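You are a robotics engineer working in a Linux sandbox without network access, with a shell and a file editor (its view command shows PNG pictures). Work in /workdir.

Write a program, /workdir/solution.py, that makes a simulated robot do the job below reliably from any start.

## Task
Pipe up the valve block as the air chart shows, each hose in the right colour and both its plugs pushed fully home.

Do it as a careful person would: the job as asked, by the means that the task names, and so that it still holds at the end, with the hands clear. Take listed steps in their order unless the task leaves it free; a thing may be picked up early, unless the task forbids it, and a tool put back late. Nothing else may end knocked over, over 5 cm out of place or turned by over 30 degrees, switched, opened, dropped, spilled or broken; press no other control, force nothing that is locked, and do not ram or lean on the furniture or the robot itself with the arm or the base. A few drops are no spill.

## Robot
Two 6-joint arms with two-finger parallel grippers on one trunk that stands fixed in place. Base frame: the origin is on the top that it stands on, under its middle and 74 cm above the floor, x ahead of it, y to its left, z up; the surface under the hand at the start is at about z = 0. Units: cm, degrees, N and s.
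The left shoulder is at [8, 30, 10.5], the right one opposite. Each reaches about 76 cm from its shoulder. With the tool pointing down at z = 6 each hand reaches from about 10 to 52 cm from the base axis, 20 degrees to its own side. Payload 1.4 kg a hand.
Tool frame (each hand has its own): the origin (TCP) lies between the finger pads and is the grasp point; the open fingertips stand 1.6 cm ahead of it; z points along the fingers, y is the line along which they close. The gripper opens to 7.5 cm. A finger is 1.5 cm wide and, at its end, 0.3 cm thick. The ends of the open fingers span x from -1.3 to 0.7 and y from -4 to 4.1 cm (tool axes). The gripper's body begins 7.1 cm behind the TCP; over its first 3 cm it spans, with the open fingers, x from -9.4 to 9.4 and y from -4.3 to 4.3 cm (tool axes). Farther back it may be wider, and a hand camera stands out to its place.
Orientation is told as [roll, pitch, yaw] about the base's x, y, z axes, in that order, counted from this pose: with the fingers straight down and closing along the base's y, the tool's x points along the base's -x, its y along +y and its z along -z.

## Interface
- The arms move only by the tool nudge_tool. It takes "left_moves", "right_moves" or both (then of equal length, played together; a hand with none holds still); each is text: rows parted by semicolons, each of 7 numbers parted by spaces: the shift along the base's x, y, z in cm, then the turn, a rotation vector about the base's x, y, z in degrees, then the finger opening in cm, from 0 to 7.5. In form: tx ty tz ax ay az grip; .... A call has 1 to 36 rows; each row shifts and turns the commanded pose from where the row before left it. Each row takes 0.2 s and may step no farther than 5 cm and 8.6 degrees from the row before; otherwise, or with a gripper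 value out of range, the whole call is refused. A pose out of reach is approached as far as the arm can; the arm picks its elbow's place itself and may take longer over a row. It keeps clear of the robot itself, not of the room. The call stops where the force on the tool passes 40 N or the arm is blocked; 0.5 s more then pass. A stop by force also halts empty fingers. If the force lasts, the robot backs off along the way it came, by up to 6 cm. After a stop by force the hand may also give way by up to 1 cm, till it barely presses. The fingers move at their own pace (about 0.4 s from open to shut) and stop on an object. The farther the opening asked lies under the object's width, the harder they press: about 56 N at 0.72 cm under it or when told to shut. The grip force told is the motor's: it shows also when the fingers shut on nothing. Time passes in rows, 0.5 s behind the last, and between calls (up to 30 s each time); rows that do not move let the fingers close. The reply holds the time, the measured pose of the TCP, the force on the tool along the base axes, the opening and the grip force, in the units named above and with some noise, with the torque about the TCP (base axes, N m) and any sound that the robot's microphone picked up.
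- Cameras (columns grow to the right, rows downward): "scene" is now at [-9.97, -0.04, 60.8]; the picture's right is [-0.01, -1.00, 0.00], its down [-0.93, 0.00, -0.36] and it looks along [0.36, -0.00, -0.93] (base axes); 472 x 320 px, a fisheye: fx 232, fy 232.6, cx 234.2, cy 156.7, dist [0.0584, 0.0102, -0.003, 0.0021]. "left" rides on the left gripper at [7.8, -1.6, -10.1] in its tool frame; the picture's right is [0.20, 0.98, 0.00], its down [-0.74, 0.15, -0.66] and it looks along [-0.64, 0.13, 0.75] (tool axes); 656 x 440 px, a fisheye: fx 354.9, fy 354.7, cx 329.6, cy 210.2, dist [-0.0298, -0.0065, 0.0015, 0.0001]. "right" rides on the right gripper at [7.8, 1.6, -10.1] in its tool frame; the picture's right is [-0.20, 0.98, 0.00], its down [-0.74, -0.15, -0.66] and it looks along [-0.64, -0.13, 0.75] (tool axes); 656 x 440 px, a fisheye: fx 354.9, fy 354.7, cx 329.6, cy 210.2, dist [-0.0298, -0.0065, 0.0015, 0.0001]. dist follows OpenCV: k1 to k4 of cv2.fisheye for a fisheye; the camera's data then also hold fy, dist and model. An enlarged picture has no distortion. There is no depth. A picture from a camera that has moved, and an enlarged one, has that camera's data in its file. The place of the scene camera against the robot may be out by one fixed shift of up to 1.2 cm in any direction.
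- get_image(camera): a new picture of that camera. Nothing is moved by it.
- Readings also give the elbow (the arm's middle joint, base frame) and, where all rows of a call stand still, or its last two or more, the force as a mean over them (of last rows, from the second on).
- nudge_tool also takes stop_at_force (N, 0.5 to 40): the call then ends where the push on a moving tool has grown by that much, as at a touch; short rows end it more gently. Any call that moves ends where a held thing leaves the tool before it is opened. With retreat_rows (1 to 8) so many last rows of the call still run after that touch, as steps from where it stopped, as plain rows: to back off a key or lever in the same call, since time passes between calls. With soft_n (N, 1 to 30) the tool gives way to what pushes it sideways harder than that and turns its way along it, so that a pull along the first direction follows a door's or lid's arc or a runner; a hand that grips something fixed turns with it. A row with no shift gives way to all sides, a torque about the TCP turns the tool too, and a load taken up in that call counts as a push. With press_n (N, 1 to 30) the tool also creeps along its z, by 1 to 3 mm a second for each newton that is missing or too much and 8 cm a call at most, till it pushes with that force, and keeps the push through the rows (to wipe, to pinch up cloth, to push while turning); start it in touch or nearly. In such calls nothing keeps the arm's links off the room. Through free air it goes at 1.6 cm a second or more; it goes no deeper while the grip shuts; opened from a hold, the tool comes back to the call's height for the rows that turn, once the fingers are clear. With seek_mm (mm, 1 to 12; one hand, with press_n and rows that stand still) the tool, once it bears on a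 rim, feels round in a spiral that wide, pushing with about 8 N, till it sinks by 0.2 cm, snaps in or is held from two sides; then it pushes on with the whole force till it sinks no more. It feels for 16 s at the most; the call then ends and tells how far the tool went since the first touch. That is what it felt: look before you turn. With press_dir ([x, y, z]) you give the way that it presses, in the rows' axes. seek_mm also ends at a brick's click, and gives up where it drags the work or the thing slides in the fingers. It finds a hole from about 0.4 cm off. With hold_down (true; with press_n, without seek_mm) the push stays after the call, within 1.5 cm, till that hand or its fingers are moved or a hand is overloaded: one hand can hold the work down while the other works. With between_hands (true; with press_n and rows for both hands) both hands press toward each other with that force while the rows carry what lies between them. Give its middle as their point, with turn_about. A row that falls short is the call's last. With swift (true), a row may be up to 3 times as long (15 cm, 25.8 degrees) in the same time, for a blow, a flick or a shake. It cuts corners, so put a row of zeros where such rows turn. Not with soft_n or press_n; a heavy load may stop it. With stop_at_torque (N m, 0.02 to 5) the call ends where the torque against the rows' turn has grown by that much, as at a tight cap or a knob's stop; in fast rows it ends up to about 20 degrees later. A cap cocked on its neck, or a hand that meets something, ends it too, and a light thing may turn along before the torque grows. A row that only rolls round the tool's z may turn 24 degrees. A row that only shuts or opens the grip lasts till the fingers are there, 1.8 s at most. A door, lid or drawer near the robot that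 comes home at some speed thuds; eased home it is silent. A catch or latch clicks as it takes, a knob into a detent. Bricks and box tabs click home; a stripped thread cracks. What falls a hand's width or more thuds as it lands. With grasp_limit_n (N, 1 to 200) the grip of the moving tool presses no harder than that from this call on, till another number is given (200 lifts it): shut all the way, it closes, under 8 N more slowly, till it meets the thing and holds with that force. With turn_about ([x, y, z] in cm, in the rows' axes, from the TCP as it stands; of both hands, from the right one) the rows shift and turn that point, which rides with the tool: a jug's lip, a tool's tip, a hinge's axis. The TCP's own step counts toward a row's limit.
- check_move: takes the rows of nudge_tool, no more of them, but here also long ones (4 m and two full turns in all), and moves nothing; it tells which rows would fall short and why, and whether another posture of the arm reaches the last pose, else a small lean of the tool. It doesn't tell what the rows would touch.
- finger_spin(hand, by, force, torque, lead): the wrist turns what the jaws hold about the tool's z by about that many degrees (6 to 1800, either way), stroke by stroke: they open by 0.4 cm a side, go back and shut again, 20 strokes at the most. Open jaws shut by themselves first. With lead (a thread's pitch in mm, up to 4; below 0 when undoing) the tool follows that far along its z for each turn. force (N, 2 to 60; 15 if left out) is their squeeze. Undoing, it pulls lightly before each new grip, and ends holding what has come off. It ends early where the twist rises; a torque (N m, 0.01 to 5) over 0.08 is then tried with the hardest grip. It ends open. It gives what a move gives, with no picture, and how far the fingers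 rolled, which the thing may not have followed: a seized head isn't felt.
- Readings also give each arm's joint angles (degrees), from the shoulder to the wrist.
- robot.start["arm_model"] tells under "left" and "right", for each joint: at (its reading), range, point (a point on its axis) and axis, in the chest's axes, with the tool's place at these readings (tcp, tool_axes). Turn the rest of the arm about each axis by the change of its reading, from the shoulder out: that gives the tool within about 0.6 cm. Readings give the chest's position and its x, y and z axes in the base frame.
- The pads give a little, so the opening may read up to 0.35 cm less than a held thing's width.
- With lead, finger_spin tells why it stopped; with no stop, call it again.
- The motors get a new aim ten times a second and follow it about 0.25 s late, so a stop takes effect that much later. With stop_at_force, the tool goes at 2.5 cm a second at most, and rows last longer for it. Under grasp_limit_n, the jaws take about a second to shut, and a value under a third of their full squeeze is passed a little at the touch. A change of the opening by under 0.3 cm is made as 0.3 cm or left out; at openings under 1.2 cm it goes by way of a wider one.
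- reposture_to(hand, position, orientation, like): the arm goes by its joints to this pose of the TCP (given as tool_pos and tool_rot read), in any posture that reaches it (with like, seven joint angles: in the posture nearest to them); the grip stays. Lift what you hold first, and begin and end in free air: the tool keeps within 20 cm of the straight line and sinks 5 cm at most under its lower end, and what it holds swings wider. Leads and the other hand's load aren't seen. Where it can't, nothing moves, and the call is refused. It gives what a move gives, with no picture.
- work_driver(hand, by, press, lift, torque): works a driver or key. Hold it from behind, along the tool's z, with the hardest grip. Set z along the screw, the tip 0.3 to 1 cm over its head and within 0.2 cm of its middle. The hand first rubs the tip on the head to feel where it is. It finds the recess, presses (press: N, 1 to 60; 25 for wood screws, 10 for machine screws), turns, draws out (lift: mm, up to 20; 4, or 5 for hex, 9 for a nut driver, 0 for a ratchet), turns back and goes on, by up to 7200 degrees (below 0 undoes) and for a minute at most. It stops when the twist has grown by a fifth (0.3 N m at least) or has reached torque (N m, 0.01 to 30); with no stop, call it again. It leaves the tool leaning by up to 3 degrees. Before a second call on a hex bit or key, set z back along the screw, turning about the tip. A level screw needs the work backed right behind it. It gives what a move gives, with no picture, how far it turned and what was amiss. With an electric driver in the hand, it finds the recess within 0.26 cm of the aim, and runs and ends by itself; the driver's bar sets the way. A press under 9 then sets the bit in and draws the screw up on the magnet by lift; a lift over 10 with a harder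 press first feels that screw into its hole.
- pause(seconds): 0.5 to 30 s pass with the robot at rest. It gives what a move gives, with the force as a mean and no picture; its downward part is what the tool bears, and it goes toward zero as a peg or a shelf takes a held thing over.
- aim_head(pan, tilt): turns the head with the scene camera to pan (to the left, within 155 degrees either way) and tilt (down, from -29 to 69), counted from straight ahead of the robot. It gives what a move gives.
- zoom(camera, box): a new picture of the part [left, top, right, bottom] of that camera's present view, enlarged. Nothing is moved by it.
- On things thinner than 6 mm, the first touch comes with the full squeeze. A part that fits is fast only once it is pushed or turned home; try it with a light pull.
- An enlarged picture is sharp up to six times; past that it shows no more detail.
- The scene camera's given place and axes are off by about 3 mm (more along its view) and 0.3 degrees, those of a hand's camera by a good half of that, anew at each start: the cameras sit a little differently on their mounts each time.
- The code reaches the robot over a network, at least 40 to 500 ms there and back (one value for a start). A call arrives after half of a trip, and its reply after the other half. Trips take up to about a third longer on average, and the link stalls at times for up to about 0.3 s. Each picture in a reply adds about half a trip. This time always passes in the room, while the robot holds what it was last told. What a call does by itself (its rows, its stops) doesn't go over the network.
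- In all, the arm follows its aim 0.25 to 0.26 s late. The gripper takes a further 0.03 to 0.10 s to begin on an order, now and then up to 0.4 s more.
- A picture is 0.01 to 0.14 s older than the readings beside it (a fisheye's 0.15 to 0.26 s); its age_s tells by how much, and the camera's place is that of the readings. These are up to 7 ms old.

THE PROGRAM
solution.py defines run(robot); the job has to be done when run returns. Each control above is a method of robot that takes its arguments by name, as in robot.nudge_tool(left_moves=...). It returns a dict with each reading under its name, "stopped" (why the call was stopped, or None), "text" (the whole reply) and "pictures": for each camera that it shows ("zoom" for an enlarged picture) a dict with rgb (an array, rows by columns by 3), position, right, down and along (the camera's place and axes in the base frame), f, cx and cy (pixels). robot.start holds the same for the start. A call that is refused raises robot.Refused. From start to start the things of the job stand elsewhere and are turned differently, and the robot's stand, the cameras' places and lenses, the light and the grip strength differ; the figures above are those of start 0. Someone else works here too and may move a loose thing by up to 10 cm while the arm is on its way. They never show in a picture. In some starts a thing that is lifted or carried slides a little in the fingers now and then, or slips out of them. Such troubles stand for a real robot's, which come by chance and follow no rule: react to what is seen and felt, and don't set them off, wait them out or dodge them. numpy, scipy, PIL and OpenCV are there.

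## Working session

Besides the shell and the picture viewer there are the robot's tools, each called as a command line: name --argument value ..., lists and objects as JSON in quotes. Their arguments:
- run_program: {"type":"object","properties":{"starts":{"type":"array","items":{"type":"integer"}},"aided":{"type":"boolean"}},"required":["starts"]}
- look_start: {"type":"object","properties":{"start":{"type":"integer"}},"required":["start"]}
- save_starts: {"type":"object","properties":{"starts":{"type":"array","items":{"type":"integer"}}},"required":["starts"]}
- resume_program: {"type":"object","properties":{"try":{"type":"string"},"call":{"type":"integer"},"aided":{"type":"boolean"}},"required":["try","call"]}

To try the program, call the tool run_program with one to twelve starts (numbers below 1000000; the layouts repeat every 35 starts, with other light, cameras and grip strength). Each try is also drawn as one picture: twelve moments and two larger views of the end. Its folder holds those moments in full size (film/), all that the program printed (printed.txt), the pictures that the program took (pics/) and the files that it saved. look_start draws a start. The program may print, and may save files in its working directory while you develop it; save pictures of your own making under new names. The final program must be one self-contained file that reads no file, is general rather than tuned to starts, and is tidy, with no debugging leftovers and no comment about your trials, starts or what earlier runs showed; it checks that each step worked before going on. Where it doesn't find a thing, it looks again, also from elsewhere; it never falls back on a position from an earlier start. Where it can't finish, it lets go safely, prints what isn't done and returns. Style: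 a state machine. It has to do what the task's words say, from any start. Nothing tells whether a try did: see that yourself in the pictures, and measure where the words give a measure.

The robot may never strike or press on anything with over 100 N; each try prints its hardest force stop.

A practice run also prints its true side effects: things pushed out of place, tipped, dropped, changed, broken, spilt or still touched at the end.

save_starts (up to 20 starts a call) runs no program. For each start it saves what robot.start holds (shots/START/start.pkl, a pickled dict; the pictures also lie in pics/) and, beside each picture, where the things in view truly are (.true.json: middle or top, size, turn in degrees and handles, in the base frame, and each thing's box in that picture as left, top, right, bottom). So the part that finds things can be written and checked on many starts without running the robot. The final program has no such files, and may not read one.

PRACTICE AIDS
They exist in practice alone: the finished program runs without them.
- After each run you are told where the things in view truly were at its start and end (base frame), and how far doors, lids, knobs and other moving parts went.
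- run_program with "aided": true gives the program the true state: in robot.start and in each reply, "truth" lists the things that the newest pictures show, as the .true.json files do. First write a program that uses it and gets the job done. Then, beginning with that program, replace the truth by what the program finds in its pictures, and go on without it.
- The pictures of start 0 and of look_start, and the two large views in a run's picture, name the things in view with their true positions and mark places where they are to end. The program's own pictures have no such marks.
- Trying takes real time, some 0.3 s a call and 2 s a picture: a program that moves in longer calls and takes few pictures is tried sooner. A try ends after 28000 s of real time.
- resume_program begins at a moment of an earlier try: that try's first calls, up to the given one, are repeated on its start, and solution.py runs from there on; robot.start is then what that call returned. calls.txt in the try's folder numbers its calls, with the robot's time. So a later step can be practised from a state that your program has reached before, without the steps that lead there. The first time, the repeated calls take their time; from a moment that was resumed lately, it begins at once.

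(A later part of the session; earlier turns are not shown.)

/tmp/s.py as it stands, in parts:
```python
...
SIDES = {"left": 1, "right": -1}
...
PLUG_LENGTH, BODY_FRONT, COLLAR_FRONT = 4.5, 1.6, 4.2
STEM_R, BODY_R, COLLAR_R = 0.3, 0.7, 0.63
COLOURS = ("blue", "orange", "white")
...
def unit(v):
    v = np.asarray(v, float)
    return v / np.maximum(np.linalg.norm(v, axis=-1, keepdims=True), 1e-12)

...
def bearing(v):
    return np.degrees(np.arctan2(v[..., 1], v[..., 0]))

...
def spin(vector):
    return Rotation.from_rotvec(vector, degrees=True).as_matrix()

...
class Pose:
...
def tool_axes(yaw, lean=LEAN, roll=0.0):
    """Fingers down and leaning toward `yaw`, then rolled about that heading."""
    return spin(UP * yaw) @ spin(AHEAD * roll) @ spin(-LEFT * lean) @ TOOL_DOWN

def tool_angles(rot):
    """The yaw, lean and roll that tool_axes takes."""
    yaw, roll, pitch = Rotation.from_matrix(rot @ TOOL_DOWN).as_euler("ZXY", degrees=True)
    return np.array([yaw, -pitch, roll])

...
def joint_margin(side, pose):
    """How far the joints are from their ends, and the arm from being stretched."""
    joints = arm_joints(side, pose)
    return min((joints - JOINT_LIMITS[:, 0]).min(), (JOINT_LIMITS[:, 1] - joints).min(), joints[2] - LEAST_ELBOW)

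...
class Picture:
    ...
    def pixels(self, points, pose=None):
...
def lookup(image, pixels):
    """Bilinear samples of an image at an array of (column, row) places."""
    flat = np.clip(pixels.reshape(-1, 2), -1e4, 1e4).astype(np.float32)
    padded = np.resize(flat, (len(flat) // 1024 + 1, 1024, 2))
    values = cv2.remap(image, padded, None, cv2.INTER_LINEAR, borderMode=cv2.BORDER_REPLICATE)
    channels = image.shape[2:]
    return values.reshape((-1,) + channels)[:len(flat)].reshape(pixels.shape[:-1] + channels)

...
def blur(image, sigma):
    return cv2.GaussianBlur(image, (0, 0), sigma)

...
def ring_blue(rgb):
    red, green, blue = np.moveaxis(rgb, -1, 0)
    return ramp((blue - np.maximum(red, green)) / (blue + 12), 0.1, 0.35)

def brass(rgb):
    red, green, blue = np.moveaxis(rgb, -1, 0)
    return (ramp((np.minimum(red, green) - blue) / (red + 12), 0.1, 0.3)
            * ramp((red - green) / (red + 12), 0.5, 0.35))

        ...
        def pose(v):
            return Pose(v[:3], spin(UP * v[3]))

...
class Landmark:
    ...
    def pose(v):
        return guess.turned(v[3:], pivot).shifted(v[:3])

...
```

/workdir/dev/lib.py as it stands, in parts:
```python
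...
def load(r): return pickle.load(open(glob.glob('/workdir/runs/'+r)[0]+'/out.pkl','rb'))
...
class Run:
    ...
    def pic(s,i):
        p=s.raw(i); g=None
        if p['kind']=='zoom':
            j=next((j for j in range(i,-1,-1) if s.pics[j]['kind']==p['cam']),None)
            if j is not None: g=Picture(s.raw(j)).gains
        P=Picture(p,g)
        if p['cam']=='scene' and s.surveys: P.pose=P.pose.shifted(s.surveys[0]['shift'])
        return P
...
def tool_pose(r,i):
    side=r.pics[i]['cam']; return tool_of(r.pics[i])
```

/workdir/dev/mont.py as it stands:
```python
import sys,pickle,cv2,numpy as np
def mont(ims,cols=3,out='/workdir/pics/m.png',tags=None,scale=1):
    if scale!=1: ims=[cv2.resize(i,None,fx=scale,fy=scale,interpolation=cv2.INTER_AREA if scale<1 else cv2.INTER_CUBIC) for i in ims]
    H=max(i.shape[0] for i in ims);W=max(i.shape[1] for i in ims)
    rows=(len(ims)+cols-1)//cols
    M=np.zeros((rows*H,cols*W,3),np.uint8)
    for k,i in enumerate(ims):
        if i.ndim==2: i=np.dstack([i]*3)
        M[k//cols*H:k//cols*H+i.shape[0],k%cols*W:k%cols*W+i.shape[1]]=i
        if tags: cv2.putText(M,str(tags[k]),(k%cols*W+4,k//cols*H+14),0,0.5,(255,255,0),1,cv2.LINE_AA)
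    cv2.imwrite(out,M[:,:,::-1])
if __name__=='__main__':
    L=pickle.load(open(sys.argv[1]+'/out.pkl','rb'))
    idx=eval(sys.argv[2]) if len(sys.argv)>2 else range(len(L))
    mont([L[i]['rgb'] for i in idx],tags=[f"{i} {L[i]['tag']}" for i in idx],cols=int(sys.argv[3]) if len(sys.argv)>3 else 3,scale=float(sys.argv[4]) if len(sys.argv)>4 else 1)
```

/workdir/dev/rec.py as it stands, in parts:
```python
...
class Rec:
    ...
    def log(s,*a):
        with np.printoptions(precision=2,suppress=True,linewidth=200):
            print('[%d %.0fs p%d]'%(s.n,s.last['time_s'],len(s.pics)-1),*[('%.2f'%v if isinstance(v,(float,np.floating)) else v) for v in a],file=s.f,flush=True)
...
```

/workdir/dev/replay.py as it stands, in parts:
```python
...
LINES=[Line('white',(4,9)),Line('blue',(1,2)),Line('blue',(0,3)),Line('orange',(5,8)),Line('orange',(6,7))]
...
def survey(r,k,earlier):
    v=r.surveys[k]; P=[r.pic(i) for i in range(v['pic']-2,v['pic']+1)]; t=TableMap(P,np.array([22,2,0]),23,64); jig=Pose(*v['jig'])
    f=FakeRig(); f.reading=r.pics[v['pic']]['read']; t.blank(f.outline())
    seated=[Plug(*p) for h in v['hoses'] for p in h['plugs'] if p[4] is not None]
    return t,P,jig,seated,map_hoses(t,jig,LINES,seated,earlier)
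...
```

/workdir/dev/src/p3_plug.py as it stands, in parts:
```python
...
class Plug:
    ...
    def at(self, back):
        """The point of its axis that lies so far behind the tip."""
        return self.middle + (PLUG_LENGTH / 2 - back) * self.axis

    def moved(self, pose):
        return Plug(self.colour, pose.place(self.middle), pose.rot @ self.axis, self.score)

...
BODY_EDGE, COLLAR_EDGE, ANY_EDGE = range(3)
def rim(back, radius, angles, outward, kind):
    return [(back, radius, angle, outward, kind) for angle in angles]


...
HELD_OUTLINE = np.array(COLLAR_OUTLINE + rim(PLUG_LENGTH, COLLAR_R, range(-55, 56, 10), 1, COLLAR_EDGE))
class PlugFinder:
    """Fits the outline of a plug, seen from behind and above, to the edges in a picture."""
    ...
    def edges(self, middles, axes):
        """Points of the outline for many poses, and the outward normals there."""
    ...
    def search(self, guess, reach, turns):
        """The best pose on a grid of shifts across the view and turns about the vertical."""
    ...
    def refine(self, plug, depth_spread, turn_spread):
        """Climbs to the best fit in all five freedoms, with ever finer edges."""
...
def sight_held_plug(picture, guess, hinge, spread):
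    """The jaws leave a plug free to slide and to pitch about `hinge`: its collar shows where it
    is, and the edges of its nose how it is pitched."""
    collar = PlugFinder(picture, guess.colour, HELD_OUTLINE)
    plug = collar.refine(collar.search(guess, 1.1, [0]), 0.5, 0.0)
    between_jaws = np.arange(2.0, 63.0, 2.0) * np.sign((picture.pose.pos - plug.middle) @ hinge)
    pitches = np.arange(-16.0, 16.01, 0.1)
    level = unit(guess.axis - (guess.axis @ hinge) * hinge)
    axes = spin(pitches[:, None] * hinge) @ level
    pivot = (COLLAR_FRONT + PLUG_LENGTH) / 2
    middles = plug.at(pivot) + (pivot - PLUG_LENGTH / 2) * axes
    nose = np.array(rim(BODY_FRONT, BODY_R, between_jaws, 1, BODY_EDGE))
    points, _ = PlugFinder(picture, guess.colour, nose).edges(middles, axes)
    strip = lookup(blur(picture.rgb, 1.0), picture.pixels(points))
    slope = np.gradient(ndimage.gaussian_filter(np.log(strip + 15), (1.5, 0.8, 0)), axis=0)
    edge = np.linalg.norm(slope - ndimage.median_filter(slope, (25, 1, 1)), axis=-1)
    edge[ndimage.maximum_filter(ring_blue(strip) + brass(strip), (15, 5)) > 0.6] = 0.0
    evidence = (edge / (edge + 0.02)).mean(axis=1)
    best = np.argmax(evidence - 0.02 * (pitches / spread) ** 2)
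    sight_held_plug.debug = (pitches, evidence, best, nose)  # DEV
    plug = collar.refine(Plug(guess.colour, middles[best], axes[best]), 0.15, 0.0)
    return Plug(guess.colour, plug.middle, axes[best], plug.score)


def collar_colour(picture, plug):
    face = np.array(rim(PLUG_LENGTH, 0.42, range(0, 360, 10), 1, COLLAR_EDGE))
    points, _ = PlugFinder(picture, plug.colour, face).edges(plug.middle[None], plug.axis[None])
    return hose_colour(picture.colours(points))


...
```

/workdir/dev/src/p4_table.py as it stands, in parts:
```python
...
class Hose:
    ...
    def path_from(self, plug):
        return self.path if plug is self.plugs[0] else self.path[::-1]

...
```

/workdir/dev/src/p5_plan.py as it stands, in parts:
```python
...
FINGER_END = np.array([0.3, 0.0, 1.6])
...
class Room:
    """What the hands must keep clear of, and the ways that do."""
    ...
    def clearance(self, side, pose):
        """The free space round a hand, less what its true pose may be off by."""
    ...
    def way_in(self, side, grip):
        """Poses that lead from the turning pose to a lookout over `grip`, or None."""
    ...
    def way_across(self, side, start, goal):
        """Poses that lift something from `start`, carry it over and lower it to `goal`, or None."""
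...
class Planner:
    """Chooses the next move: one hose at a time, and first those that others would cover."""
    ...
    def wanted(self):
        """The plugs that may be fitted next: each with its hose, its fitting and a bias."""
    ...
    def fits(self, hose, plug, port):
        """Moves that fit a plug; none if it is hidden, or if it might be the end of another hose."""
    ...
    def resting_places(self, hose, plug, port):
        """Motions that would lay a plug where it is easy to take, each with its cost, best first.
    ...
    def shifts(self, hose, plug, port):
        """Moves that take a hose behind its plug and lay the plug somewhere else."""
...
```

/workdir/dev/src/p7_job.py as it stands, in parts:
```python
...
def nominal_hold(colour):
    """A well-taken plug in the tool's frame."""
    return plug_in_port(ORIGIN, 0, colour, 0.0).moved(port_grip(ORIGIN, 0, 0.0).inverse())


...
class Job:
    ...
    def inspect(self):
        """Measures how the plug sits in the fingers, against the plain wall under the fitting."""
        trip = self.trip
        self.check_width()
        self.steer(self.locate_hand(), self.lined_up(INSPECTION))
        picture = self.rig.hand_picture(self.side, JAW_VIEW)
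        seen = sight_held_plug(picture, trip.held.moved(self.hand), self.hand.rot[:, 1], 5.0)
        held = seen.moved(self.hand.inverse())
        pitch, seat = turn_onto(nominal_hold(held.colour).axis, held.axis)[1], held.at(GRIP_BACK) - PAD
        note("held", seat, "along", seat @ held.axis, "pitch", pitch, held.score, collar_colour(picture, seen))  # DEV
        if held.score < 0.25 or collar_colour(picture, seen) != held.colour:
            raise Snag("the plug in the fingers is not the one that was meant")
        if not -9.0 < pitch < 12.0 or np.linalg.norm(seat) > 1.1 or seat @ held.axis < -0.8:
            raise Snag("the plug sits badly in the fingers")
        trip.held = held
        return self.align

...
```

```bash
cd /workdir/dev; cat > h1.py <<'EOF'
from lib import *
import re
rows=[]
for d in sorted(glob.glob('/workdir/runs/01[467]_*')):
    name=d[14:]; L=open(d+'/log.txt').read().split('\n'); pn=lambda l:int(l.split()[2][1:-1])
    cur=None; n=0
    for l in L:
        if 'MOVE' in l: colour=l.split()[7]; n=0; port=re.search(r'port (\w+)',l).group(1)
        if ' held [' in l:
            pitch=float(l.split('pitch')[1].split()[0]); cur=dict(name=name,hp=pn(l),colour=colour,pitch=pitch,n=n,port=port,res=None); rows.append(cur); n+=1
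        if 'RESULT' in l and cur and cur['res'] is None: cur['res']=l.split('RESULT')[1].strip()
        if 'SNAG' in l and cur and cur['res'] is None: cur['res']='snag'+l.split('SNAG')[1][:30]
        if 'STATE withdraw' in l: cur=None
pickle.dump(rows,open('heldrows.pkl','wb'))
print(len(rows))
P=np.array([r['pitch'] for r in rows if r['n']==0]); print('first',np.percentile(P,[0,1,5,25,50,75,95,99,100]))
for r in rows:
    if abs(r['pitch'])>2.5 or not r['res'].startswith('True'): print(r)
EOF
python h1.py
```

```text
397
first [-10.9   -6.36  -1.7   -0.2    0.2    0.6    1.91  16.    16.  ]
{'name': '014_start1', 'hp': 107, 'colour': 'white', 'pitch': -3.5, 'n': 0, 'port': '9', 'res': 'True 1.55'}
{'name': '014_start10', 'hp': 164, 'colour': 'blue', 'pitch': 11.1, 'n': 0, 'port': '2', 'res': 'snag the plug sits badly in the fi'}
{'name': '014_start10', 'hp': 212, 'colour': 'blue', 'pitch': 16.0, 'n': 0, 'port': '2', 'res': 'snag the plug sits badly in the fi'}
{'name': '014_start10', 'hp': 224, 'colour': 'blue', 'pitch': 6.9, 'n': 0, 'port': '2', 'res': 'True 1.40'}
{'name': '014_start10', 'hp': 254, 'colour': 'white', 'pitch': -1.1, 'n': 0, 'port': '4', 'res': 'False 0.22'}
{'name': '014_start10', 'hp': 264, 'colour': 'white', 'pitch': -0.9, 'n': 1, 'port': '4', 'res': 'False 0.06'}
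{'name': '014_start10', 'hp': 296, 'colour': 'white', 'pitch': 0.4, 'n': 0, 'port': '9', 'res': 'False -0.06'}
{'name': '014_start11', 'hp': 61, 'colour': 'orange', 'pitch': -8.2, 'n': 0, 'port': '5', 'res': 'False -0.17'}
{'name': '014_start11', 'hp': 177, 'colour': 'white', 'pitch': -6.7, 'n': 0, 'port': '4', 'res': 'False -0.01'}
{'name': '014_start11', 'hp': 187, 'colour': 'white', 'pitch': 0.2, 'n': 1, 'port': '4', 'res': 'False 0.38'}
{'name': '014_start11', 'hp': 198, 'colour': 'white', 'pitch': -0.8, 'n': 2, 'port': '4', 'res': 'False 0.32'}
{'name': '014_start11', 'hp': 208, 'colour': 'white', 'pitch': -1.4, 'n': 3, 'port': '4', 'res': 'False 0.34'}
{'name': '014_start11', 'hp': 217, 'colour': 'white', 'pitch': -2.9, 'n': 4, 'port': '4', 'res': 'False 0.36'}
{'name': '014_start11', 'hp': 225, 'colour': 'white', 'pitch': -3.4, 'n': 5, 'port': '4', 'res': 'False 0.63'}
{'name': '014_start11', 'hp': 239, 'colour': 'white', 'pitch': -5.5, 'n': 6, 'port': '4', 'res': 'False 1.20'}
{'name': '014_start11', 'hp': 258, 'colour': 'white', 'pitch': -8.6, 'n': 0, 'port': '4', 'res': 'False -0.20'}
{'name': '014_start11', 'hp': 267, 'colour': 'white', 'pitch': -0.2, 'n': 1, 'port': '4', 'res': 'False 0.35'}
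{'name': '014_start11', 'hp': 309, 'colour': 'blue', 'pitch': -0.2, 'n': 0, 'port': '0', 'res': 'False 1.34'}
{'name': '014_start11', 'hp': 320, 'colour': 'blue', 'pitch': -2.7, 'n': 1, 'port': '0', 'res': 'True 1.49'}
{'name': '014_start4', 'hp': 100, 'colour': 'orange', 'pitch': 0.7, 'n': 0, 'port': '8', 'res': 'False 0.11'}
{'name': '014_start4', 'hp': 152, 'colour': 'orange', 'pitch': -3.5, 'n': 0, 'port': '7', 'res': 'True 1.60'}
{'name': '014_start5', 'hp': 17, 'colour': 'orange', 'pitch': 0.7, 'n': 0, 'port': '5', 'res': 'False -0.15'}
{'name': '014_start6', 'hp': 223, 'colour': 'blue', 'pitch': -3.3, 'n': 0, 'port': '3', 'res': 'False -0.11'}
{'name': '014_start6', 'hp': 237, 'colour': 'blue', 'pitch': -3.2, 'n': 1, 'port': '3', 'res': 'True 1.50'}
{'name': '014_start7', 'hp': 16, 'colour': 'orange', 'pitch': 0.4, 'n': 0, 'port': '5', 'res': 'False -0.02'}
{'name': '014_start7', 'hp': 180, 'colour': 'blue', 'pitch': -5.8, 'n': 0, 'port': '2', 'res': 'False -0.08'}
{'name': '014_start7', 'hp': 189, 'colour': 'blue', 'pitch': -5.7, 'n': 1, 'port': '2', 'res': 'False 1.03'}
{'name': '014_start7', 'hp': 198, 'colour': 'blue', 'pitch': -5.5, 'n': 2, 'port': '2', 'res': 'False 0.94'}
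{'name': '014_start7', 'hp': 206, 'colour': 'blue', 'pitch': -6.9, 'n': 3, 'port': '2', 'res': 'False 0.87'}
{'name': '014_start7', 'hp': 215, 'colour': 'blue', 'pitch': -6.2, 'n': 4, 'port': '2', 'res': 'False 0.89'}
{'name': '014_start7', 'hp': 224, 'colour': 'blue', 'pitch': -6.1, 'n': 5, 'port': '2', 'res': 'False 0.95'}
{'name': '014_start7', 'hp': 233, 'colour': 'blue', 'pitch': -6.5, 'n': 6, 'port': '2', 'res': 'False -0.12'}
{'name': '014_start8', 'hp': 62, 'colour': 'white', 'pitch': -10.9, 'n': 0, 'port': '4', 'res': 'False 0.38'}
{'name': '014_start9', 'hp': 59, 'colour': 'white', 'pitch': -0.0, 'n': 0, 'port': '4', 'res': 'False -0.12'}
{'name': '014_start9', 'hp': 114, 'colour': 'orange', 'pitch': 0.8, 'n': 0, 'port': '6', 'res': 'False 1.35'}
{'name': '014_start9', 'hp': 123, 'colour': 'orange', 'pitch': -0.0, 'n': 1, 'port': '6', 'res': 'False 1.31'}
{'name': '014_start9', 'hp': 137, 'colour': 'orange', 'pitch': -0.5, 'n': 2, 'port': '6', 'res': 'False -0.11'}
{'name': '014_start9', 'hp': 149, 'colour': 'orange', 'pitch': -0.3, 'n': 3, 'port': '6', 'res': 'False 1.24'}
{'name': '014_start9', 'hp': 158, 'colour': 'orange', 'pitch': -0.5, 'n': 4, 'port': '6', 'res': 'False 1.28'}
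{'name': '014_start9', 'hp': 168, 'colour': 'orange', 'pitch': -0.4, 'n': 5, 'port': '6', 'res': 'False 1.28'}
{'name': '014_start9', 'hp': 179, 'colour': 'orange', 'pitch': -0.7, 'n': 6, 'port': '6', 'res': 'False 1.25'}
{'name': '014_start9', 'hp': 221, 'colour': 'blue', 'pitch': -0.2, 'n': 0, 'port': '0', 'res': 'False 1.20'}
{'name': '016_start1', 'hp': 136, 'colour': 'orange', 'pitch': 3.8, 'n': 0, 'port': '8', 'res': 'True 1.45'}
{'name': '016_start1', 'hp': 190, 'colour': 'orange', 'pitch': 3.2, 'n': 0, 'port': '6', 'res': 'True 1.49'}
{'name': '016_start1', 'hp': 212, 'colour': 'white', 'pitch': -0.0, 'n': 0, 'port': '4', 'res': 'False -0.07'}
{'name': '016_start10', 'hp': 60, 'colour': 'blue', 'pitch': -4.8, 'n': 0, 'port': '2', 'res': 'True 1.52'}
{'name': '016_start10', 'hp': 175, 'colour': 'orange', 'pitch': -0.0, 'n': 0, 'port': '6', 'res': 'False -0.16'}
{'name': '016_start11', 'hp': 17, 'colour': 'blue', 'pitch': -0.1, 'n': 0, 'port': '2', 'res': 'False -0.01'}
{'name': '016_start11', 'hp': 284, 'colour': 'blue', 'pitch': -2.5, 'n': 0, 'port': '0', 'res': 'False 0.24'}
{'name': '016_start12', 'hp': 16, 'colour': 'orange', 'pitch': -0.0, 'n': 0, 'port': '6', 'res': 'False -0.10'}
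{'name': '016_start12', 'hp': 171, 'colour': 'blue', 'pitch': 1.0, 'n': 0, 'port': '1', 'res': 'snag the plug sits badly in the fi'}
{'name': '016_start13', 'hp': 102, 'colour': 'blue', 'pitch': 0.3, 'n': 0, 'port': '3', 'res': 'False -0.15'}
{'name': '016_start3', 'hp': 104, 'colour': 'orange', 'pitch': 0.4, 'n': 0, 'port': '6', 'res': 'False -0.21'}
{'name': '016_start3', 'hp': 239, 'colour': 'white', 'pitch': -0.6, 'n': 0, 'port': '4', 'res': 'False -0.08'}
{'name': '016_start6', 'hp': 55, 'colour': 'orange', 'pitch': 0.2, 'n': 0, 'port': '6', 'res': 'False -0.15'}
{'name': '016_start6', 'hp': 92, 'colour': 'orange', 'pitch': 0.5, 'n': 0, 'port': '7', 'res': 'False 0.03'}
{'name': '016_start6', 'hp': 232, 'colour': 'blue', 'pitch': -5.6, 'n': 0, 'port': '1', 'res': 'True 1.48'}
{'name': '016_start7', 'hp': 73, 'colour': 'orange', 'pitch': 0.9, 'n': 0, 'port': '7', 'res': 'False -0.03'}
{'name': '016_start7', 'hp': 176, 'colour': 'blue', 'pitch': 0.3, 'n': 0, 'port': '3', 'res': 'False 0.16'}
{'name': '016_start8', 'hp': 128, 'colour': 'white', 'pitch': 0.8, 'n': 0, 'port': '9', 'res': 'False 0.07'}
{'name': '016_start9', 'hp': 140, 'colour': 'orange', 'pitch': -0.1, 'n': 0, 'port': '5', 'res': 'False -0.20'}
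{'name': '016_start9', 'hp': 174, 'colour': 'orange', 'pitch': 0.3, 'n': 0, 'port': '7', 'res': 'False -0.19'}
{'name': '017_start15', 'hp': 55, 'colour': 'blue', 'pitch': -0.1, 'n': 0, 'port': '3', 'res': 'False -0.03'}
{'name': '017_start16', 'hp': 102, 'colour': 'blue', 'pitch': 0.5, 'n': 0, 'port': '1', 'res': 'False 0.06'}
{'name': '017_start16', 'hp': 152, 'colour': 'blue', 'pitch': 0.1, 'n': 0, 'port': '2', 'res': 'False -0.15'}
{'name': '017_start18', 'hp': 162, 'colour': 'blue', 'pitch': 16.0, 'n': 0, 'port': '2', 'res': 'snag the plug sits badly in the fi'}
{'name': '017_start18', 'hp': 260, 'colour': 'blue', 'pitch': 16.0, 'n': 0, 'port': '2', 'res': 'snag the plug sits badly in the fi'}
{'name': '017_start18', 'hp': 286, 'colour': 'blue', 'pitch': 14.7, 'n': 0, 'port': '2', 'res': 'snag the plug sits badly in the fi'}
{'name': '017_start18', 'hp': 298, 'colour': 'blue', 'pitch': 16.0, 'n': 0, 'port': '2', 'res': 'snag the plug sits badly in the fi'}
{'name': '017_start18', 'hp': 324, 'colour': 'blue', 'pitch': 16.0, 'n': 0, 'port': '2', 'res': 'snag the plug sits badly in the fi'}
{'name': '017_start2', 'hp': 189, 'colour': 'white', 'pitch': 0.2, 'n': 0, 'port': '4', 'res': 'False -0.03'}
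{'name': '017_start41', 'hp': 84, 'colour': 'blue', 'pitch': 0.1, 'n': 0, 'port': '0', 'res': 'False 1.07'}
{'name': '017_start41', 'hp': 94, 'colour': 'blue', 'pitch': -3.5, 'n': 1, 'port': '0', 'res': 'True 1.51'}
{'name': '017_start46', 'hp': 263, 'colour': 'blue', 'pitch': -0.2, 'n': 0, 'port': '3', 'res': 'False 0.16'}
{'name': '017_start46', 'hp': 308, 'colour': 'blue', 'pitch': -2.4, 'n': 0, 'port': '0', 'res': 'False 0.69'}
{'name': '017_start46', 'hp': 319, 'colour': 'blue', 'pitch': -0.0, 'n': 1, 'port': '0', 'res': 'False 0.69'}
{'name': '017_start46', 'hp': 329, 'colour': 'blue', 'pitch': -10.3, 'n': 2, 'port': '0', 'res': 'snag the plug sits badly in the fi'}
{'name': '017_start46', 'hp': 341, 'colour': 'blue', 'pitch': -3.9, 'n': 0, 'port': '0', 'res': 'True 1.55'}
{'name': '017_start47', 'hp': 17, 'colour': 'orange', 'pitch': -0.1, 'n': 0, 'port': '6', 'res': 'False -0.13'}
{'name': '017_start47', 'hp': 94, 'colour': 'orange', 'pitch': 1.0, 'n': 0, 'port': '7', 'res': 'False -0.12'}
{'name': '017_start47', 'hp': 123, 'colour': 'orange', 'pitch': 0.7, 'n': 0, 'port': '8', 'res': 'False 0.15'}
```

```bash
cd /workdir/dev; cat > h2.py <<'EOF'
from lib import *
def new_held(picture, guess, hinge, spread):
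    collar = PlugFinder(picture, guess.colour, HELD_OUTLINE)
    plug = collar.refine(collar.search(guess, 1.1, [0]), 0.5, 0.0)
    between_jaws = np.arange(2.0, 63.0, 2.0) * np.sign((picture.pose.pos - plug.middle) @ hinge)
    pitches = np.arange(-16.0, 12.01, 0.1)
    turns = spin(pitches[:, None] * hinge)
    level = unit(guess.axis - (guess.axis @ hinge) * hinge)
    pivot = plug.at((COLLAR_FRONT + PLUG_LENGTH) / 2)
    middle = pivot + COLLAR_FRONT / 2 * level
    nose = np.array(rim(BODY_FRONT, BODY_R, between_jaws, 1, BODY_EDGE))
    points, _ = PlugFinder(picture, guess.colour, nose).edges(middle[None], level[None])
    points = pivot + (points - pivot) @ turns.swapaxes(1, 2)
    strip = lookup(blur(picture.rgb, 1.0), picture.pixels(points))
    slope = np.gradient(ndimage.gaussian_filter(np.log(strip + 15), (1.5, 0.8, 0)), axis=0)
    edge = np.linalg.norm(slope - ndimage.median_filter(slope, (25, 1, 1)), axis=-1)
    edge[ndimage.maximum_filter(ring_blue(strip) + brass(strip), (15, 5)) > 0.6] = 0.0
    evidence = (edge / (edge + 0.02)).mean(axis=1)
    best = np.argmax(evidence - 0.02 * (pitches / spread) ** 2)
    return pitches,evidence,best,strip,picture.pixels(points)
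rows=pickle.load(open('heldrows.pkl','rb')); R={}; out=[]
for r in rows:
    rr=R.setdefault(r['name'],Run(r['name'])); tool=tool_pose(rr,r['hp']); pic=rr.pic(r['hp'])
    p,e,b,strip,px=new_held(pic,nominal_hold(r['colour']).moved(tool),tool.rot[:,1],5.0)
    sc=e-0.02*(p/5)**2; far=np.abs(p-p[b])>2
    r.update(new=p[b],ev=e[b],second=(p[far][sc[far].argmax()],sc[b]-sc[far].max()),e=e,strip=strip)
    if abs(p[b]-r['pitch'])>0.7 or r['second'][1]<0.04: print(r['name'],r['hp'],r['colour'],r['port'],'old',r['pitch'],'new %.1f ev %.2f second %.1f lead %.2f'%(p[b],e[b],*r['second']),r['res'])
pickle.dump(rows,open('heldrows2.pkl','wb'))
print(np.percentile([r['ev'] for r in rows],[0,1,5,25,50,75,100]))
EOF
time python h2.py
```

```text
014_start10 164 blue 2 old 11.1 new 4.5 ev 0.18 second -0.9 lead 0.02 snag the plug sits badly in the fi
014_start10 212 blue 2 old 16.0 new 5.0 ev 0.22 second -2.4 lead 0.07 snag the plug sits badly in the fi
014_start10 224 blue 2 old 6.9 new 5.8 ev 0.21 second -0.4 lead 0.05 True 1.40
014_start11 61 orange 5 old -8.2 new 0.6 ev 0.27 second 3.8 lead 0.17 False -0.17
014_start11 177 white 4 old -6.7 new -1.0 ev 0.14 second 5.2 lead 0.01 False -0.01
014_start11 258 white 4 old -8.6 new -0.5 ev 0.26 second 1.9 lead 0.14 False -0.20
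014_start8 62 white 4 old -10.9 new -0.3 ev 0.31 second 2.1 lead 0.08 False 0.38
014_start8 70 white 4 old 0.9 new 0.1 ev 0.45 second 8.3 lead 0.20 True 1.49
017_start18 162 blue 2 old 16.0 new 1.1 ev 0.18 second 8.3 lead 0.06 snag the plug sits badly in the fi
017_start18 260 blue 2 old 16.0 new 0.3 ev 0.13 second 2.8 lead 0.00 snag the plug sits badly in the fi
017_start18 286 blue 2 old 14.7 new 0.9 ev 0.15 second -2.6 lead 0.01 snag the plug sits badly in the fi
017_start18 298 blue 2 old 16.0 new -1.2 ev 0.15 second 5.9 lead 0.01 snag the plug sits badly in the fi
017_start18 324 blue 2 old 16.0 new -0.7 ev 0.13 second 4.8 lead 0.01 snag the plug sits badly in the fi
017_start46 319 blue 0 old -0.0 new -2.6 ev 0.40 second 3.1 lead 0.19 False 0.69
[0.13 0.15 0.32 0.5  0.61 0.67 0.81]
real	2m10.938s
user	2m5.154s
sys	0m3.531s
```

```bash
cd /workdir/dev; python - <<'EOF'
import re
p='src/p3_plug.py'; s=open(p).read()
old=s[s.index("    pitches = np.arange(-16.0, 16.01, 0.1)"):s.index("    strip = lookup(blur(picture.rgb, 1.0)")]
new='''    pitches = np.arange(-16.0, 12.01, 0.1)
    turns = spin(pitches[:, None] * hinge)
    level = unit(guess.axis - (guess.axis @ hinge) * hinge)
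    pivot = plug.at((COLLAR_FRONT + PLUG_LENGTH) / 2)
    nose = np.array(rim(BODY_FRONT, BODY_R, between_jaws, 1, BODY_EDGE))
    points, _ = PlugFinder(picture, guess.colour, nose).edges((pivot + COLLAR_FRONT / 2 * level)[None], level[None])
    points = pivot + (points - pivot) @ turns.swapaxes(1, 2)
'''
s=s.replace(old,new)
old=s[s.index("    plug = collar.refine(Plug(guess.colour, middles[best]"):s.index("def collar_colour")]
new='''    axis = turns[best] @ level
    plug = collar.refine(Plug(guess.colour, pivot + COLLAR_FRONT / 2 * axis, axis), 0.15, 0.0)
    return Plug(guess.colour, plug.middle, axis, plug.score)


'''
s=s.replace(old,new); open(p,'w').write(s)
p='src/p7_job.py'; s=open(p).read(); s=s.replace("-9.0 < pitch < 12.0","-9.0 < pitch < 11.0"); open(p,'w').write(s)
EOF
sed -n '/^def sight_held_plug/,/^def collar_colour/p' src/p3_plug.py; python sumlog.py 017_start47 | cut -c1-170 | head -80; python m1.py 017_start47 "[0,8,12,16]"
```

```text
def sight_held_plug(picture, guess, hinge, spread):
    """The jaws leave a plug free to slide and to pitch about `hinge`: its collar shows where it
    is, and the edges of its nose how it is pitched."""
    collar = PlugFinder(picture, guess.colour, HELD_OUTLINE)
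    plug = collar.refine(collar.search(guess, 1.1, [0]), 0.5, 0.0)
    between_jaws = np.arange(2.0, 63.0, 2.0) * np.sign((picture.pose.pos - plug.middle) @ hinge)
    pitches = np.arange(-16.0, 12.01, 0.1)
    turns = spin(pitches[:, None] * hinge)
    level = unit(guess.axis - (guess.axis @ hinge) * hinge)
    pivot = plug.at((COLLAR_FRONT + PLUG_LENGTH) / 2)
    nose = np.array(rim(BODY_FRONT, BODY_R, between_jaws, 1, BODY_EDGE))
    points, _ = PlugFinder(picture, guess.colour, nose).edges((pivot + COLLAR_FRONT / 2 * level)[None], level[None])
    points = pivot + (points - pivot) @ turns.swapaxes(1, 2)
    strip = lookup(blur(picture.rgb, 1.0), picture.pixels(points))
    slope = np.gradient(ndimage.gaussian_filter(np.log(strip + 15), (1.5, 0.8, 0)), axis=0)
    edge = np.linalg.norm(slope - ndimage.median_filter(slope, (25, 1, 1)), axis=-1)
    edge[ndimage.maximum_filter(ring_blue(strip) + brass(strip), (15, 5)) > 0.6] = 0.0
    evidence = (edge / (edge + 0.02)).mean(axis=1)
    best = np.argmax(evidence - 0.02 * (pitches / spread) ** 2)
    sight_held_plug.debug = (pitches, evidence, best, nose)  # DEV
    axis = turns[best] @ level
    plug = collar.refine(Plug(guess.colour, pivot + COLLAR_FRONT / 2 * axis, axis), 0.15, 0.0)
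    return Plug(guess.colour, plug.middle, axis, plug.score)


def collar_colour(picture, plug):
== 017_start47
14 MOVE fit 0.08 right orange [26.27 -7.65  0.7 ] 82.50 port 6 (0, 0) 
     align n5 [-0.45 -0.05  0.05]  0:3 3:2 6:3 9:8 11.5:13 <-0.13 -0.16 -0.23> 0:-1 <-0.13>
     align n5 [-0.42 -0.02  0.03]  0:3 3:4 6:7 9:7 11.5:16 <1.01 0.04 0.04> 14:19 16:19* 17:24 0:6 <1.47>
82 MOVE shift 4.73 right orange [ 16.06 -35.73   0.7 ] -105.00 port None (0.0, 0.0) 
    [89 132s p40] SNAG the hand did not arrive 
100 MOVE push 0.00 left orange [36.51 -8.63  4.5 ] 0.18 port 6 (0.0, 0.0) 
  3:5 6:9 9:10 11.5:11 <1.6 -0.02 -0.01> 14:14 16:17 18:20 20:20 <1.62> 0:4 <1.62>
134 MOVE shift 5.62 right orange [ 17.33 -35.95   0.7 ] -97.50 port None (0.0, 0.0) 
    [140 229s p61] SNAG the fingers have missed the hose 
149 MOVE shift 5.89 right orange [ 16.86 -33.73   0.7 ] -105.00 port None (0.0, 0.0) 
166 MOVE shift 8.03 left orange [ 15.39 -34.71   0.7 ] -112.50 port None (0.0, 0.0) 
    [169 299s p75] SNAG the hose is not where it was 
178 MOVE shift 8.15 left orange [ 15.39 -34.71   0.7 ] -112.50 port None (0.0, 0.0) 
195 MOVE fit 0.18 right orange [ 25.94 -34.33   0.7 ] -75.00 port 7 (0, 0) 
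     align n6 [-0.37  0.03  0.08]  0:3 3:4 6:7 9:10 11.5:11 <-0.12 -0.06 -0.25> 0:-0 <-0.12>
     align n5 [-0.38  0.06  0.08]  0:2 3:2 6:7 9:8 11.5:19 <1.07 0.03 0.03> 14:19* 15:24 0:3 <1.48>
262 MOVE fit 3.09 right orange [ 34.   -42.55   0.7 ] -90.00 port 8 (15, 14) 
     align n10 [-0.16 -0.03  0.22]  0:2 3:1 6:1 9:5 11.5:7 <0.17 0.08 0.09> 0:-1 <0.15>
     align n5 [-0.34 -0.03  0.05]  0:4 3:8 6:11 9:8 11.5:10 <0.84 0.07 0.05> 14:21 16:25* 17:27 0:3 <1.43>
338 MOVE fit 4.50 right orange [26.01  3.11  0.7 ] 67.50 port 5 (0, 0) 
     align n5 [-0.4   0.01  0.03]  0:4 3:2 6:5 9:6 11.5:11 <0.92 0.04 0.04> 14:18 16:16* 17:20 0:2 <1.47>
383 MOVE fit 0.00 right white [15.13 20.35  0.7 ] 97.50 port 4 (0, 0) 
     align n4 [-0.53 -0.06  0.13]  0:1 3:1 6:5 9:8 11.5:8 <0.93 0.03 0.05> 14:15 16:17 18:18* 19:20 0:1 <1.55>
429 MOVE fit 0.34 right white [ 26.13 -35.24   0.7 ] -52.50 port 9 (0, 0) 
     align n5 [-0.38 -0.    0.11]  0:4 3:3 6:6 9:17 11.5:16* <1.48 0.08 0.06> 12.5:21 0:2 <1.48>
471 MOVE fit 0.04 left blue [26.27  7.45  0.7 ] -82.50 port 3 (0, 0) 
     align n5 [-0.48  0.03  0.06]  0:3 3:6 6:6 9:9 11.5:8 <0.65 0.02 0.04> 14:14 16:19 18:17* 19:21 0:3 <1.48>
517 MOVE fit 4.72 left blue [20.2  32.15  0.7 ] 90.00 port 0 (0, 14) 
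     align n10 [-0.18 -0.16  0.19]  0:2 3:1 6:5 9:5 11.5:8 <0.41 -0.07 0.08> 14:11 16:19 18:16* 19:23 0:-2 <1.46>
[10, 39, 46, 60, 67, 74, 81, 88, 117, 150, 169, 188, 207, 226, 251, 255, 259, 263, 267, 271, 275, 279, 283, 287, 291, 295, 299, 303, 307, 311, 315, 319, 323, 327, 331, 335, 339, 343, 347, 351, 355, 359, 363, 367, 371, 375, 379, 383, 387, 391, 395, 399, 403, 407, 411, 415, 419, 423, 427, 431, 435]
```

View /workdir/pics/m.png

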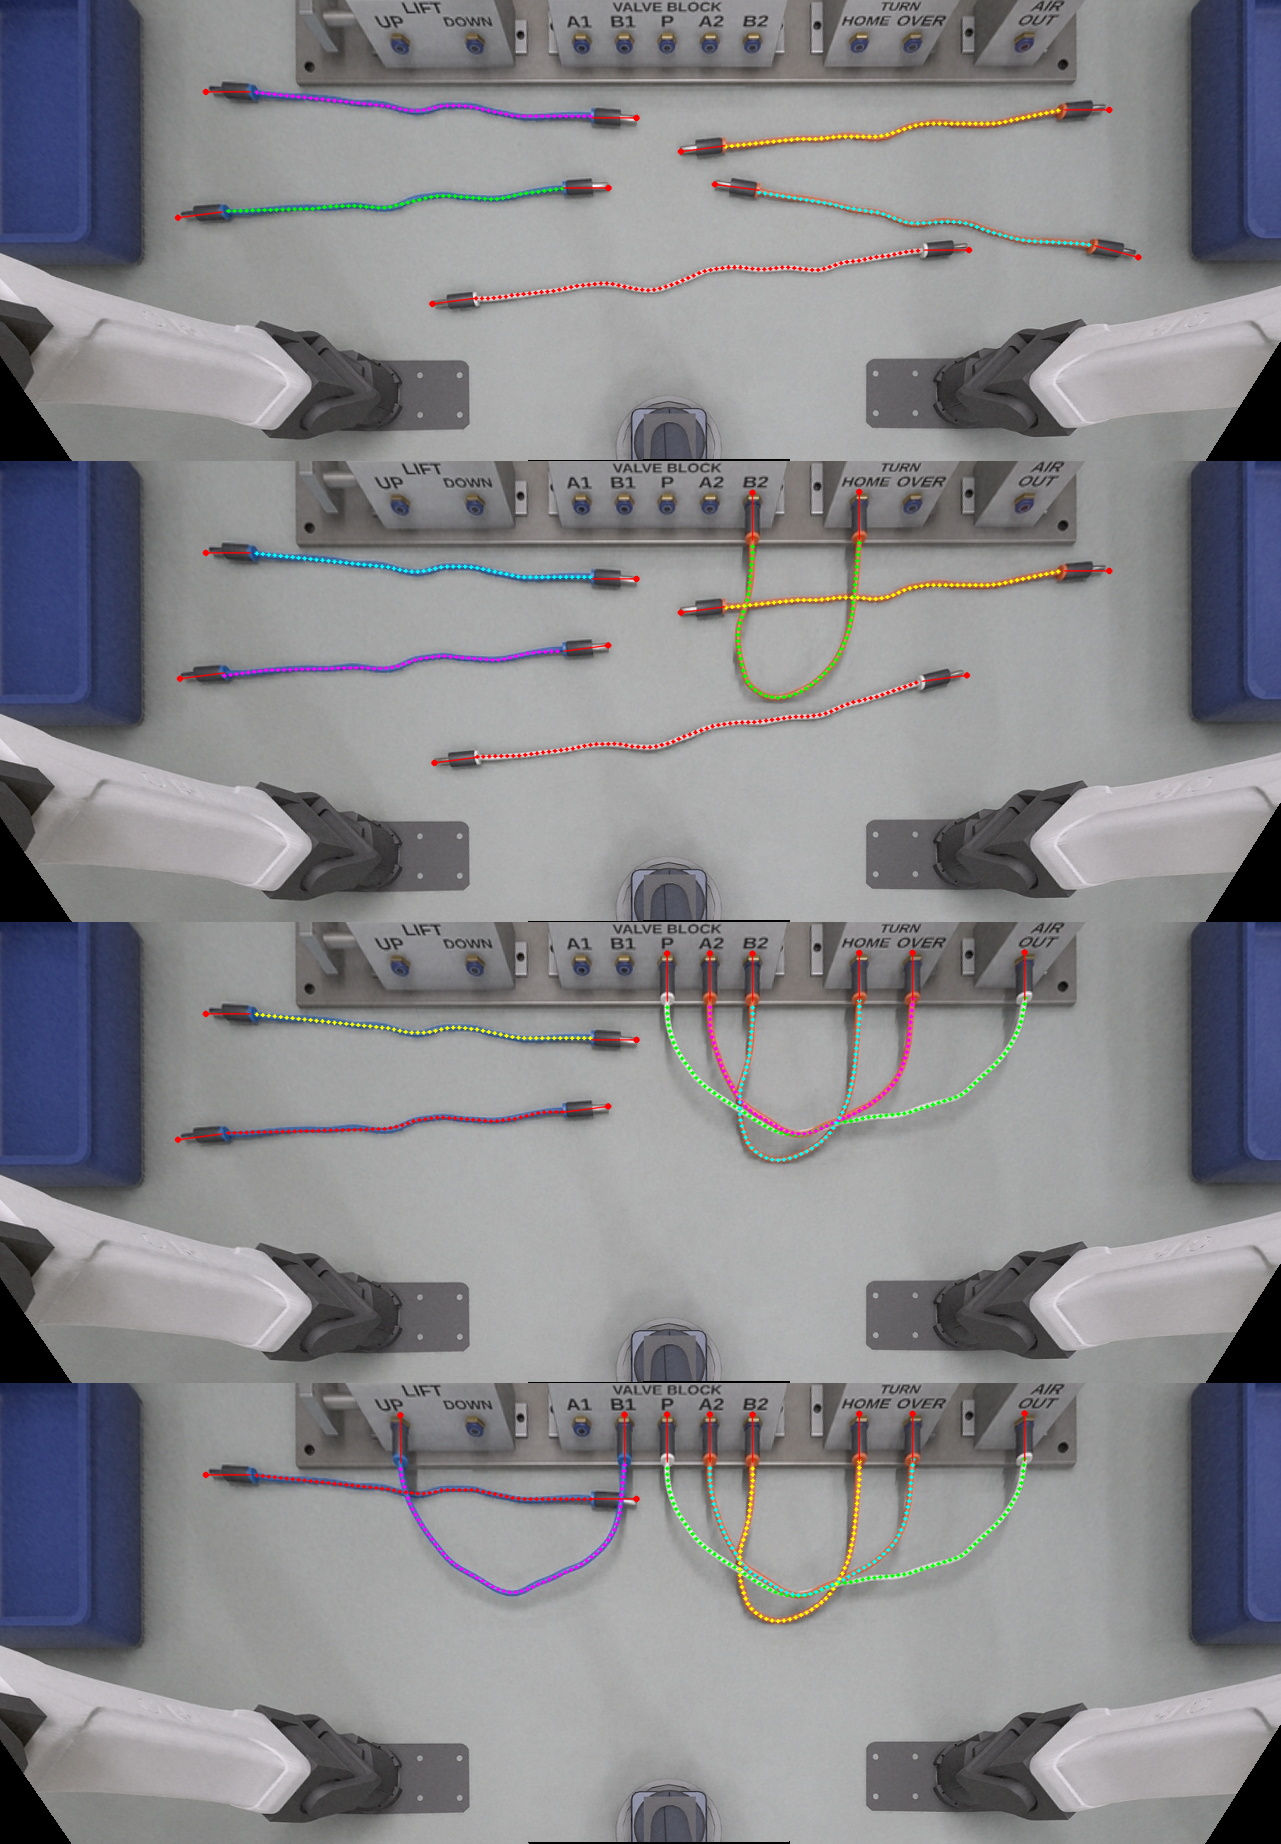

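```bash
cd /workdir/dev; cat > s1.py <<'EOF'
from replay import *
r=Run('017_start47'); earlier={c:[] for c in COLOURS}
t,P,jig,seated,H=survey(r,16,earlier); room=Room(jig,t,[p.port for p in seated]); pl=Planner(room,LINES,H,[],0)
print(jig.pos)
for hose,plug,port,bias in pl.wanted():
    print('plug',plug.middle,port,'fits',len(list(pl.fits(hose,plug,port))),'places',len(pl.resting_places(hose,plug,port)),'shifts',len(list(pl.shifts(hose,plug,port))))
    path=hose.path_from(plug)
    for index in range(4,44,4):
        o=[]
        for roll in (0,-12,12,-22,22):
          best=-9
          for side,flip,lean in itertools.product(SIDES,(0,180),(8,25)):
            yaw=bearing(path[index-2]-path[index+2])+flip; rot=tool_axes(yaw,lean,roll); g=Pose(np.append(path[index][:2],-0.45)-rot@FINGER_END,rot)
            if joint_margin(side,g)>3: best=max(best,room.clearance(side,g))
          o.append(best)
        print(index,path[index],np.array(o))
    for m in sorted(pl.shifts(hose,plug,port),key=lambda m:m.cost)[:8]:
        print(m.cost,m.side,m.grip.pos,tool_angles(m.grip.rot),room.way_across(m.side,m.grip,m.goal) is not None,room.way_in(m.side,m.grip) is not None)
EOF
python s1.py
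```

```text
[37.21 -0.62  4.5 ]
plug [35.8  43.15  0.7 ] 1 fits 0 places 15 shifts 0
4 [35.56 37.98  0.6 ] [-1.08 -0.73 -0.49  0.21 -0.39]
8 [35.31 35.6   0.6 ] [-1.08 -0.79 -0.49 -0.37 -0.37]
12 [35.05 33.21  0.6 ] [-0.94 -0.79 -0.39 -0.21 -0.25]
16 [34.8  30.82  0.6 ] [-0.97 -0.62 -0.79  0.05 -0.18]
20 [34.55 28.43  0.6 ] [-0.97 -0.56 -0.79  0.23 -0.37]
24 [34.18 26.07  0.6 ] [-0.94  0.04 -0.62 -0.2   0.64]
28 [33.99 23.68  0.6 ] [-0.91 -0.41 -0.07  0.85  0.69]
32 [34.36 21.31  0.6 ] [-0.94 -0.94 -0.48  0.17  0.17]
36 [34.36 18.91  0.6 ] [-0.97 -0.27 -0.63  0.51  0.49]
40 [33.93 16.55  0.6 ] [-0.94  0.12 -0.43  0.95  0.92]
plug [33.4   4.65  0.7 ] 2 fits 0 places 15 shifts 0
4 [33.43  9.4   0.6 ] [-0.84  0.53  0.15  1.49  1.04]
8 [33.43 11.8   0.6 ] [-0.79  0.52  0.5   1.48  1.18]
12 [33.49 14.2   0.6 ] [-0.79  0.74  0.21  1.42  1.38]
16 [33.93 16.55  0.6 ] [-0.94  0.12 -0.43  0.95  0.92]
20 [34.36 18.91  0.6 ] [-0.97 -0.27 -0.63  0.51  0.49]
24 [34.36 21.31  0.6 ] [-0.94 -0.94 -0.48  0.17  0.17]
28 [33.99 23.68  0.6 ] [-0.91 -0.41 -0.07  0.85  0.69]
32 [34.18 26.07  0.6 ] [-0.94  0.04 -0.62 -0.2   0.64]
36 [34.55 28.43  0.6 ] [-0.97 -0.56 -0.79  0.23 -0.37]
40 [34.8  30.82  0.6 ] [-0.97 -0.62 -0.79  0.05 -0.18]
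```

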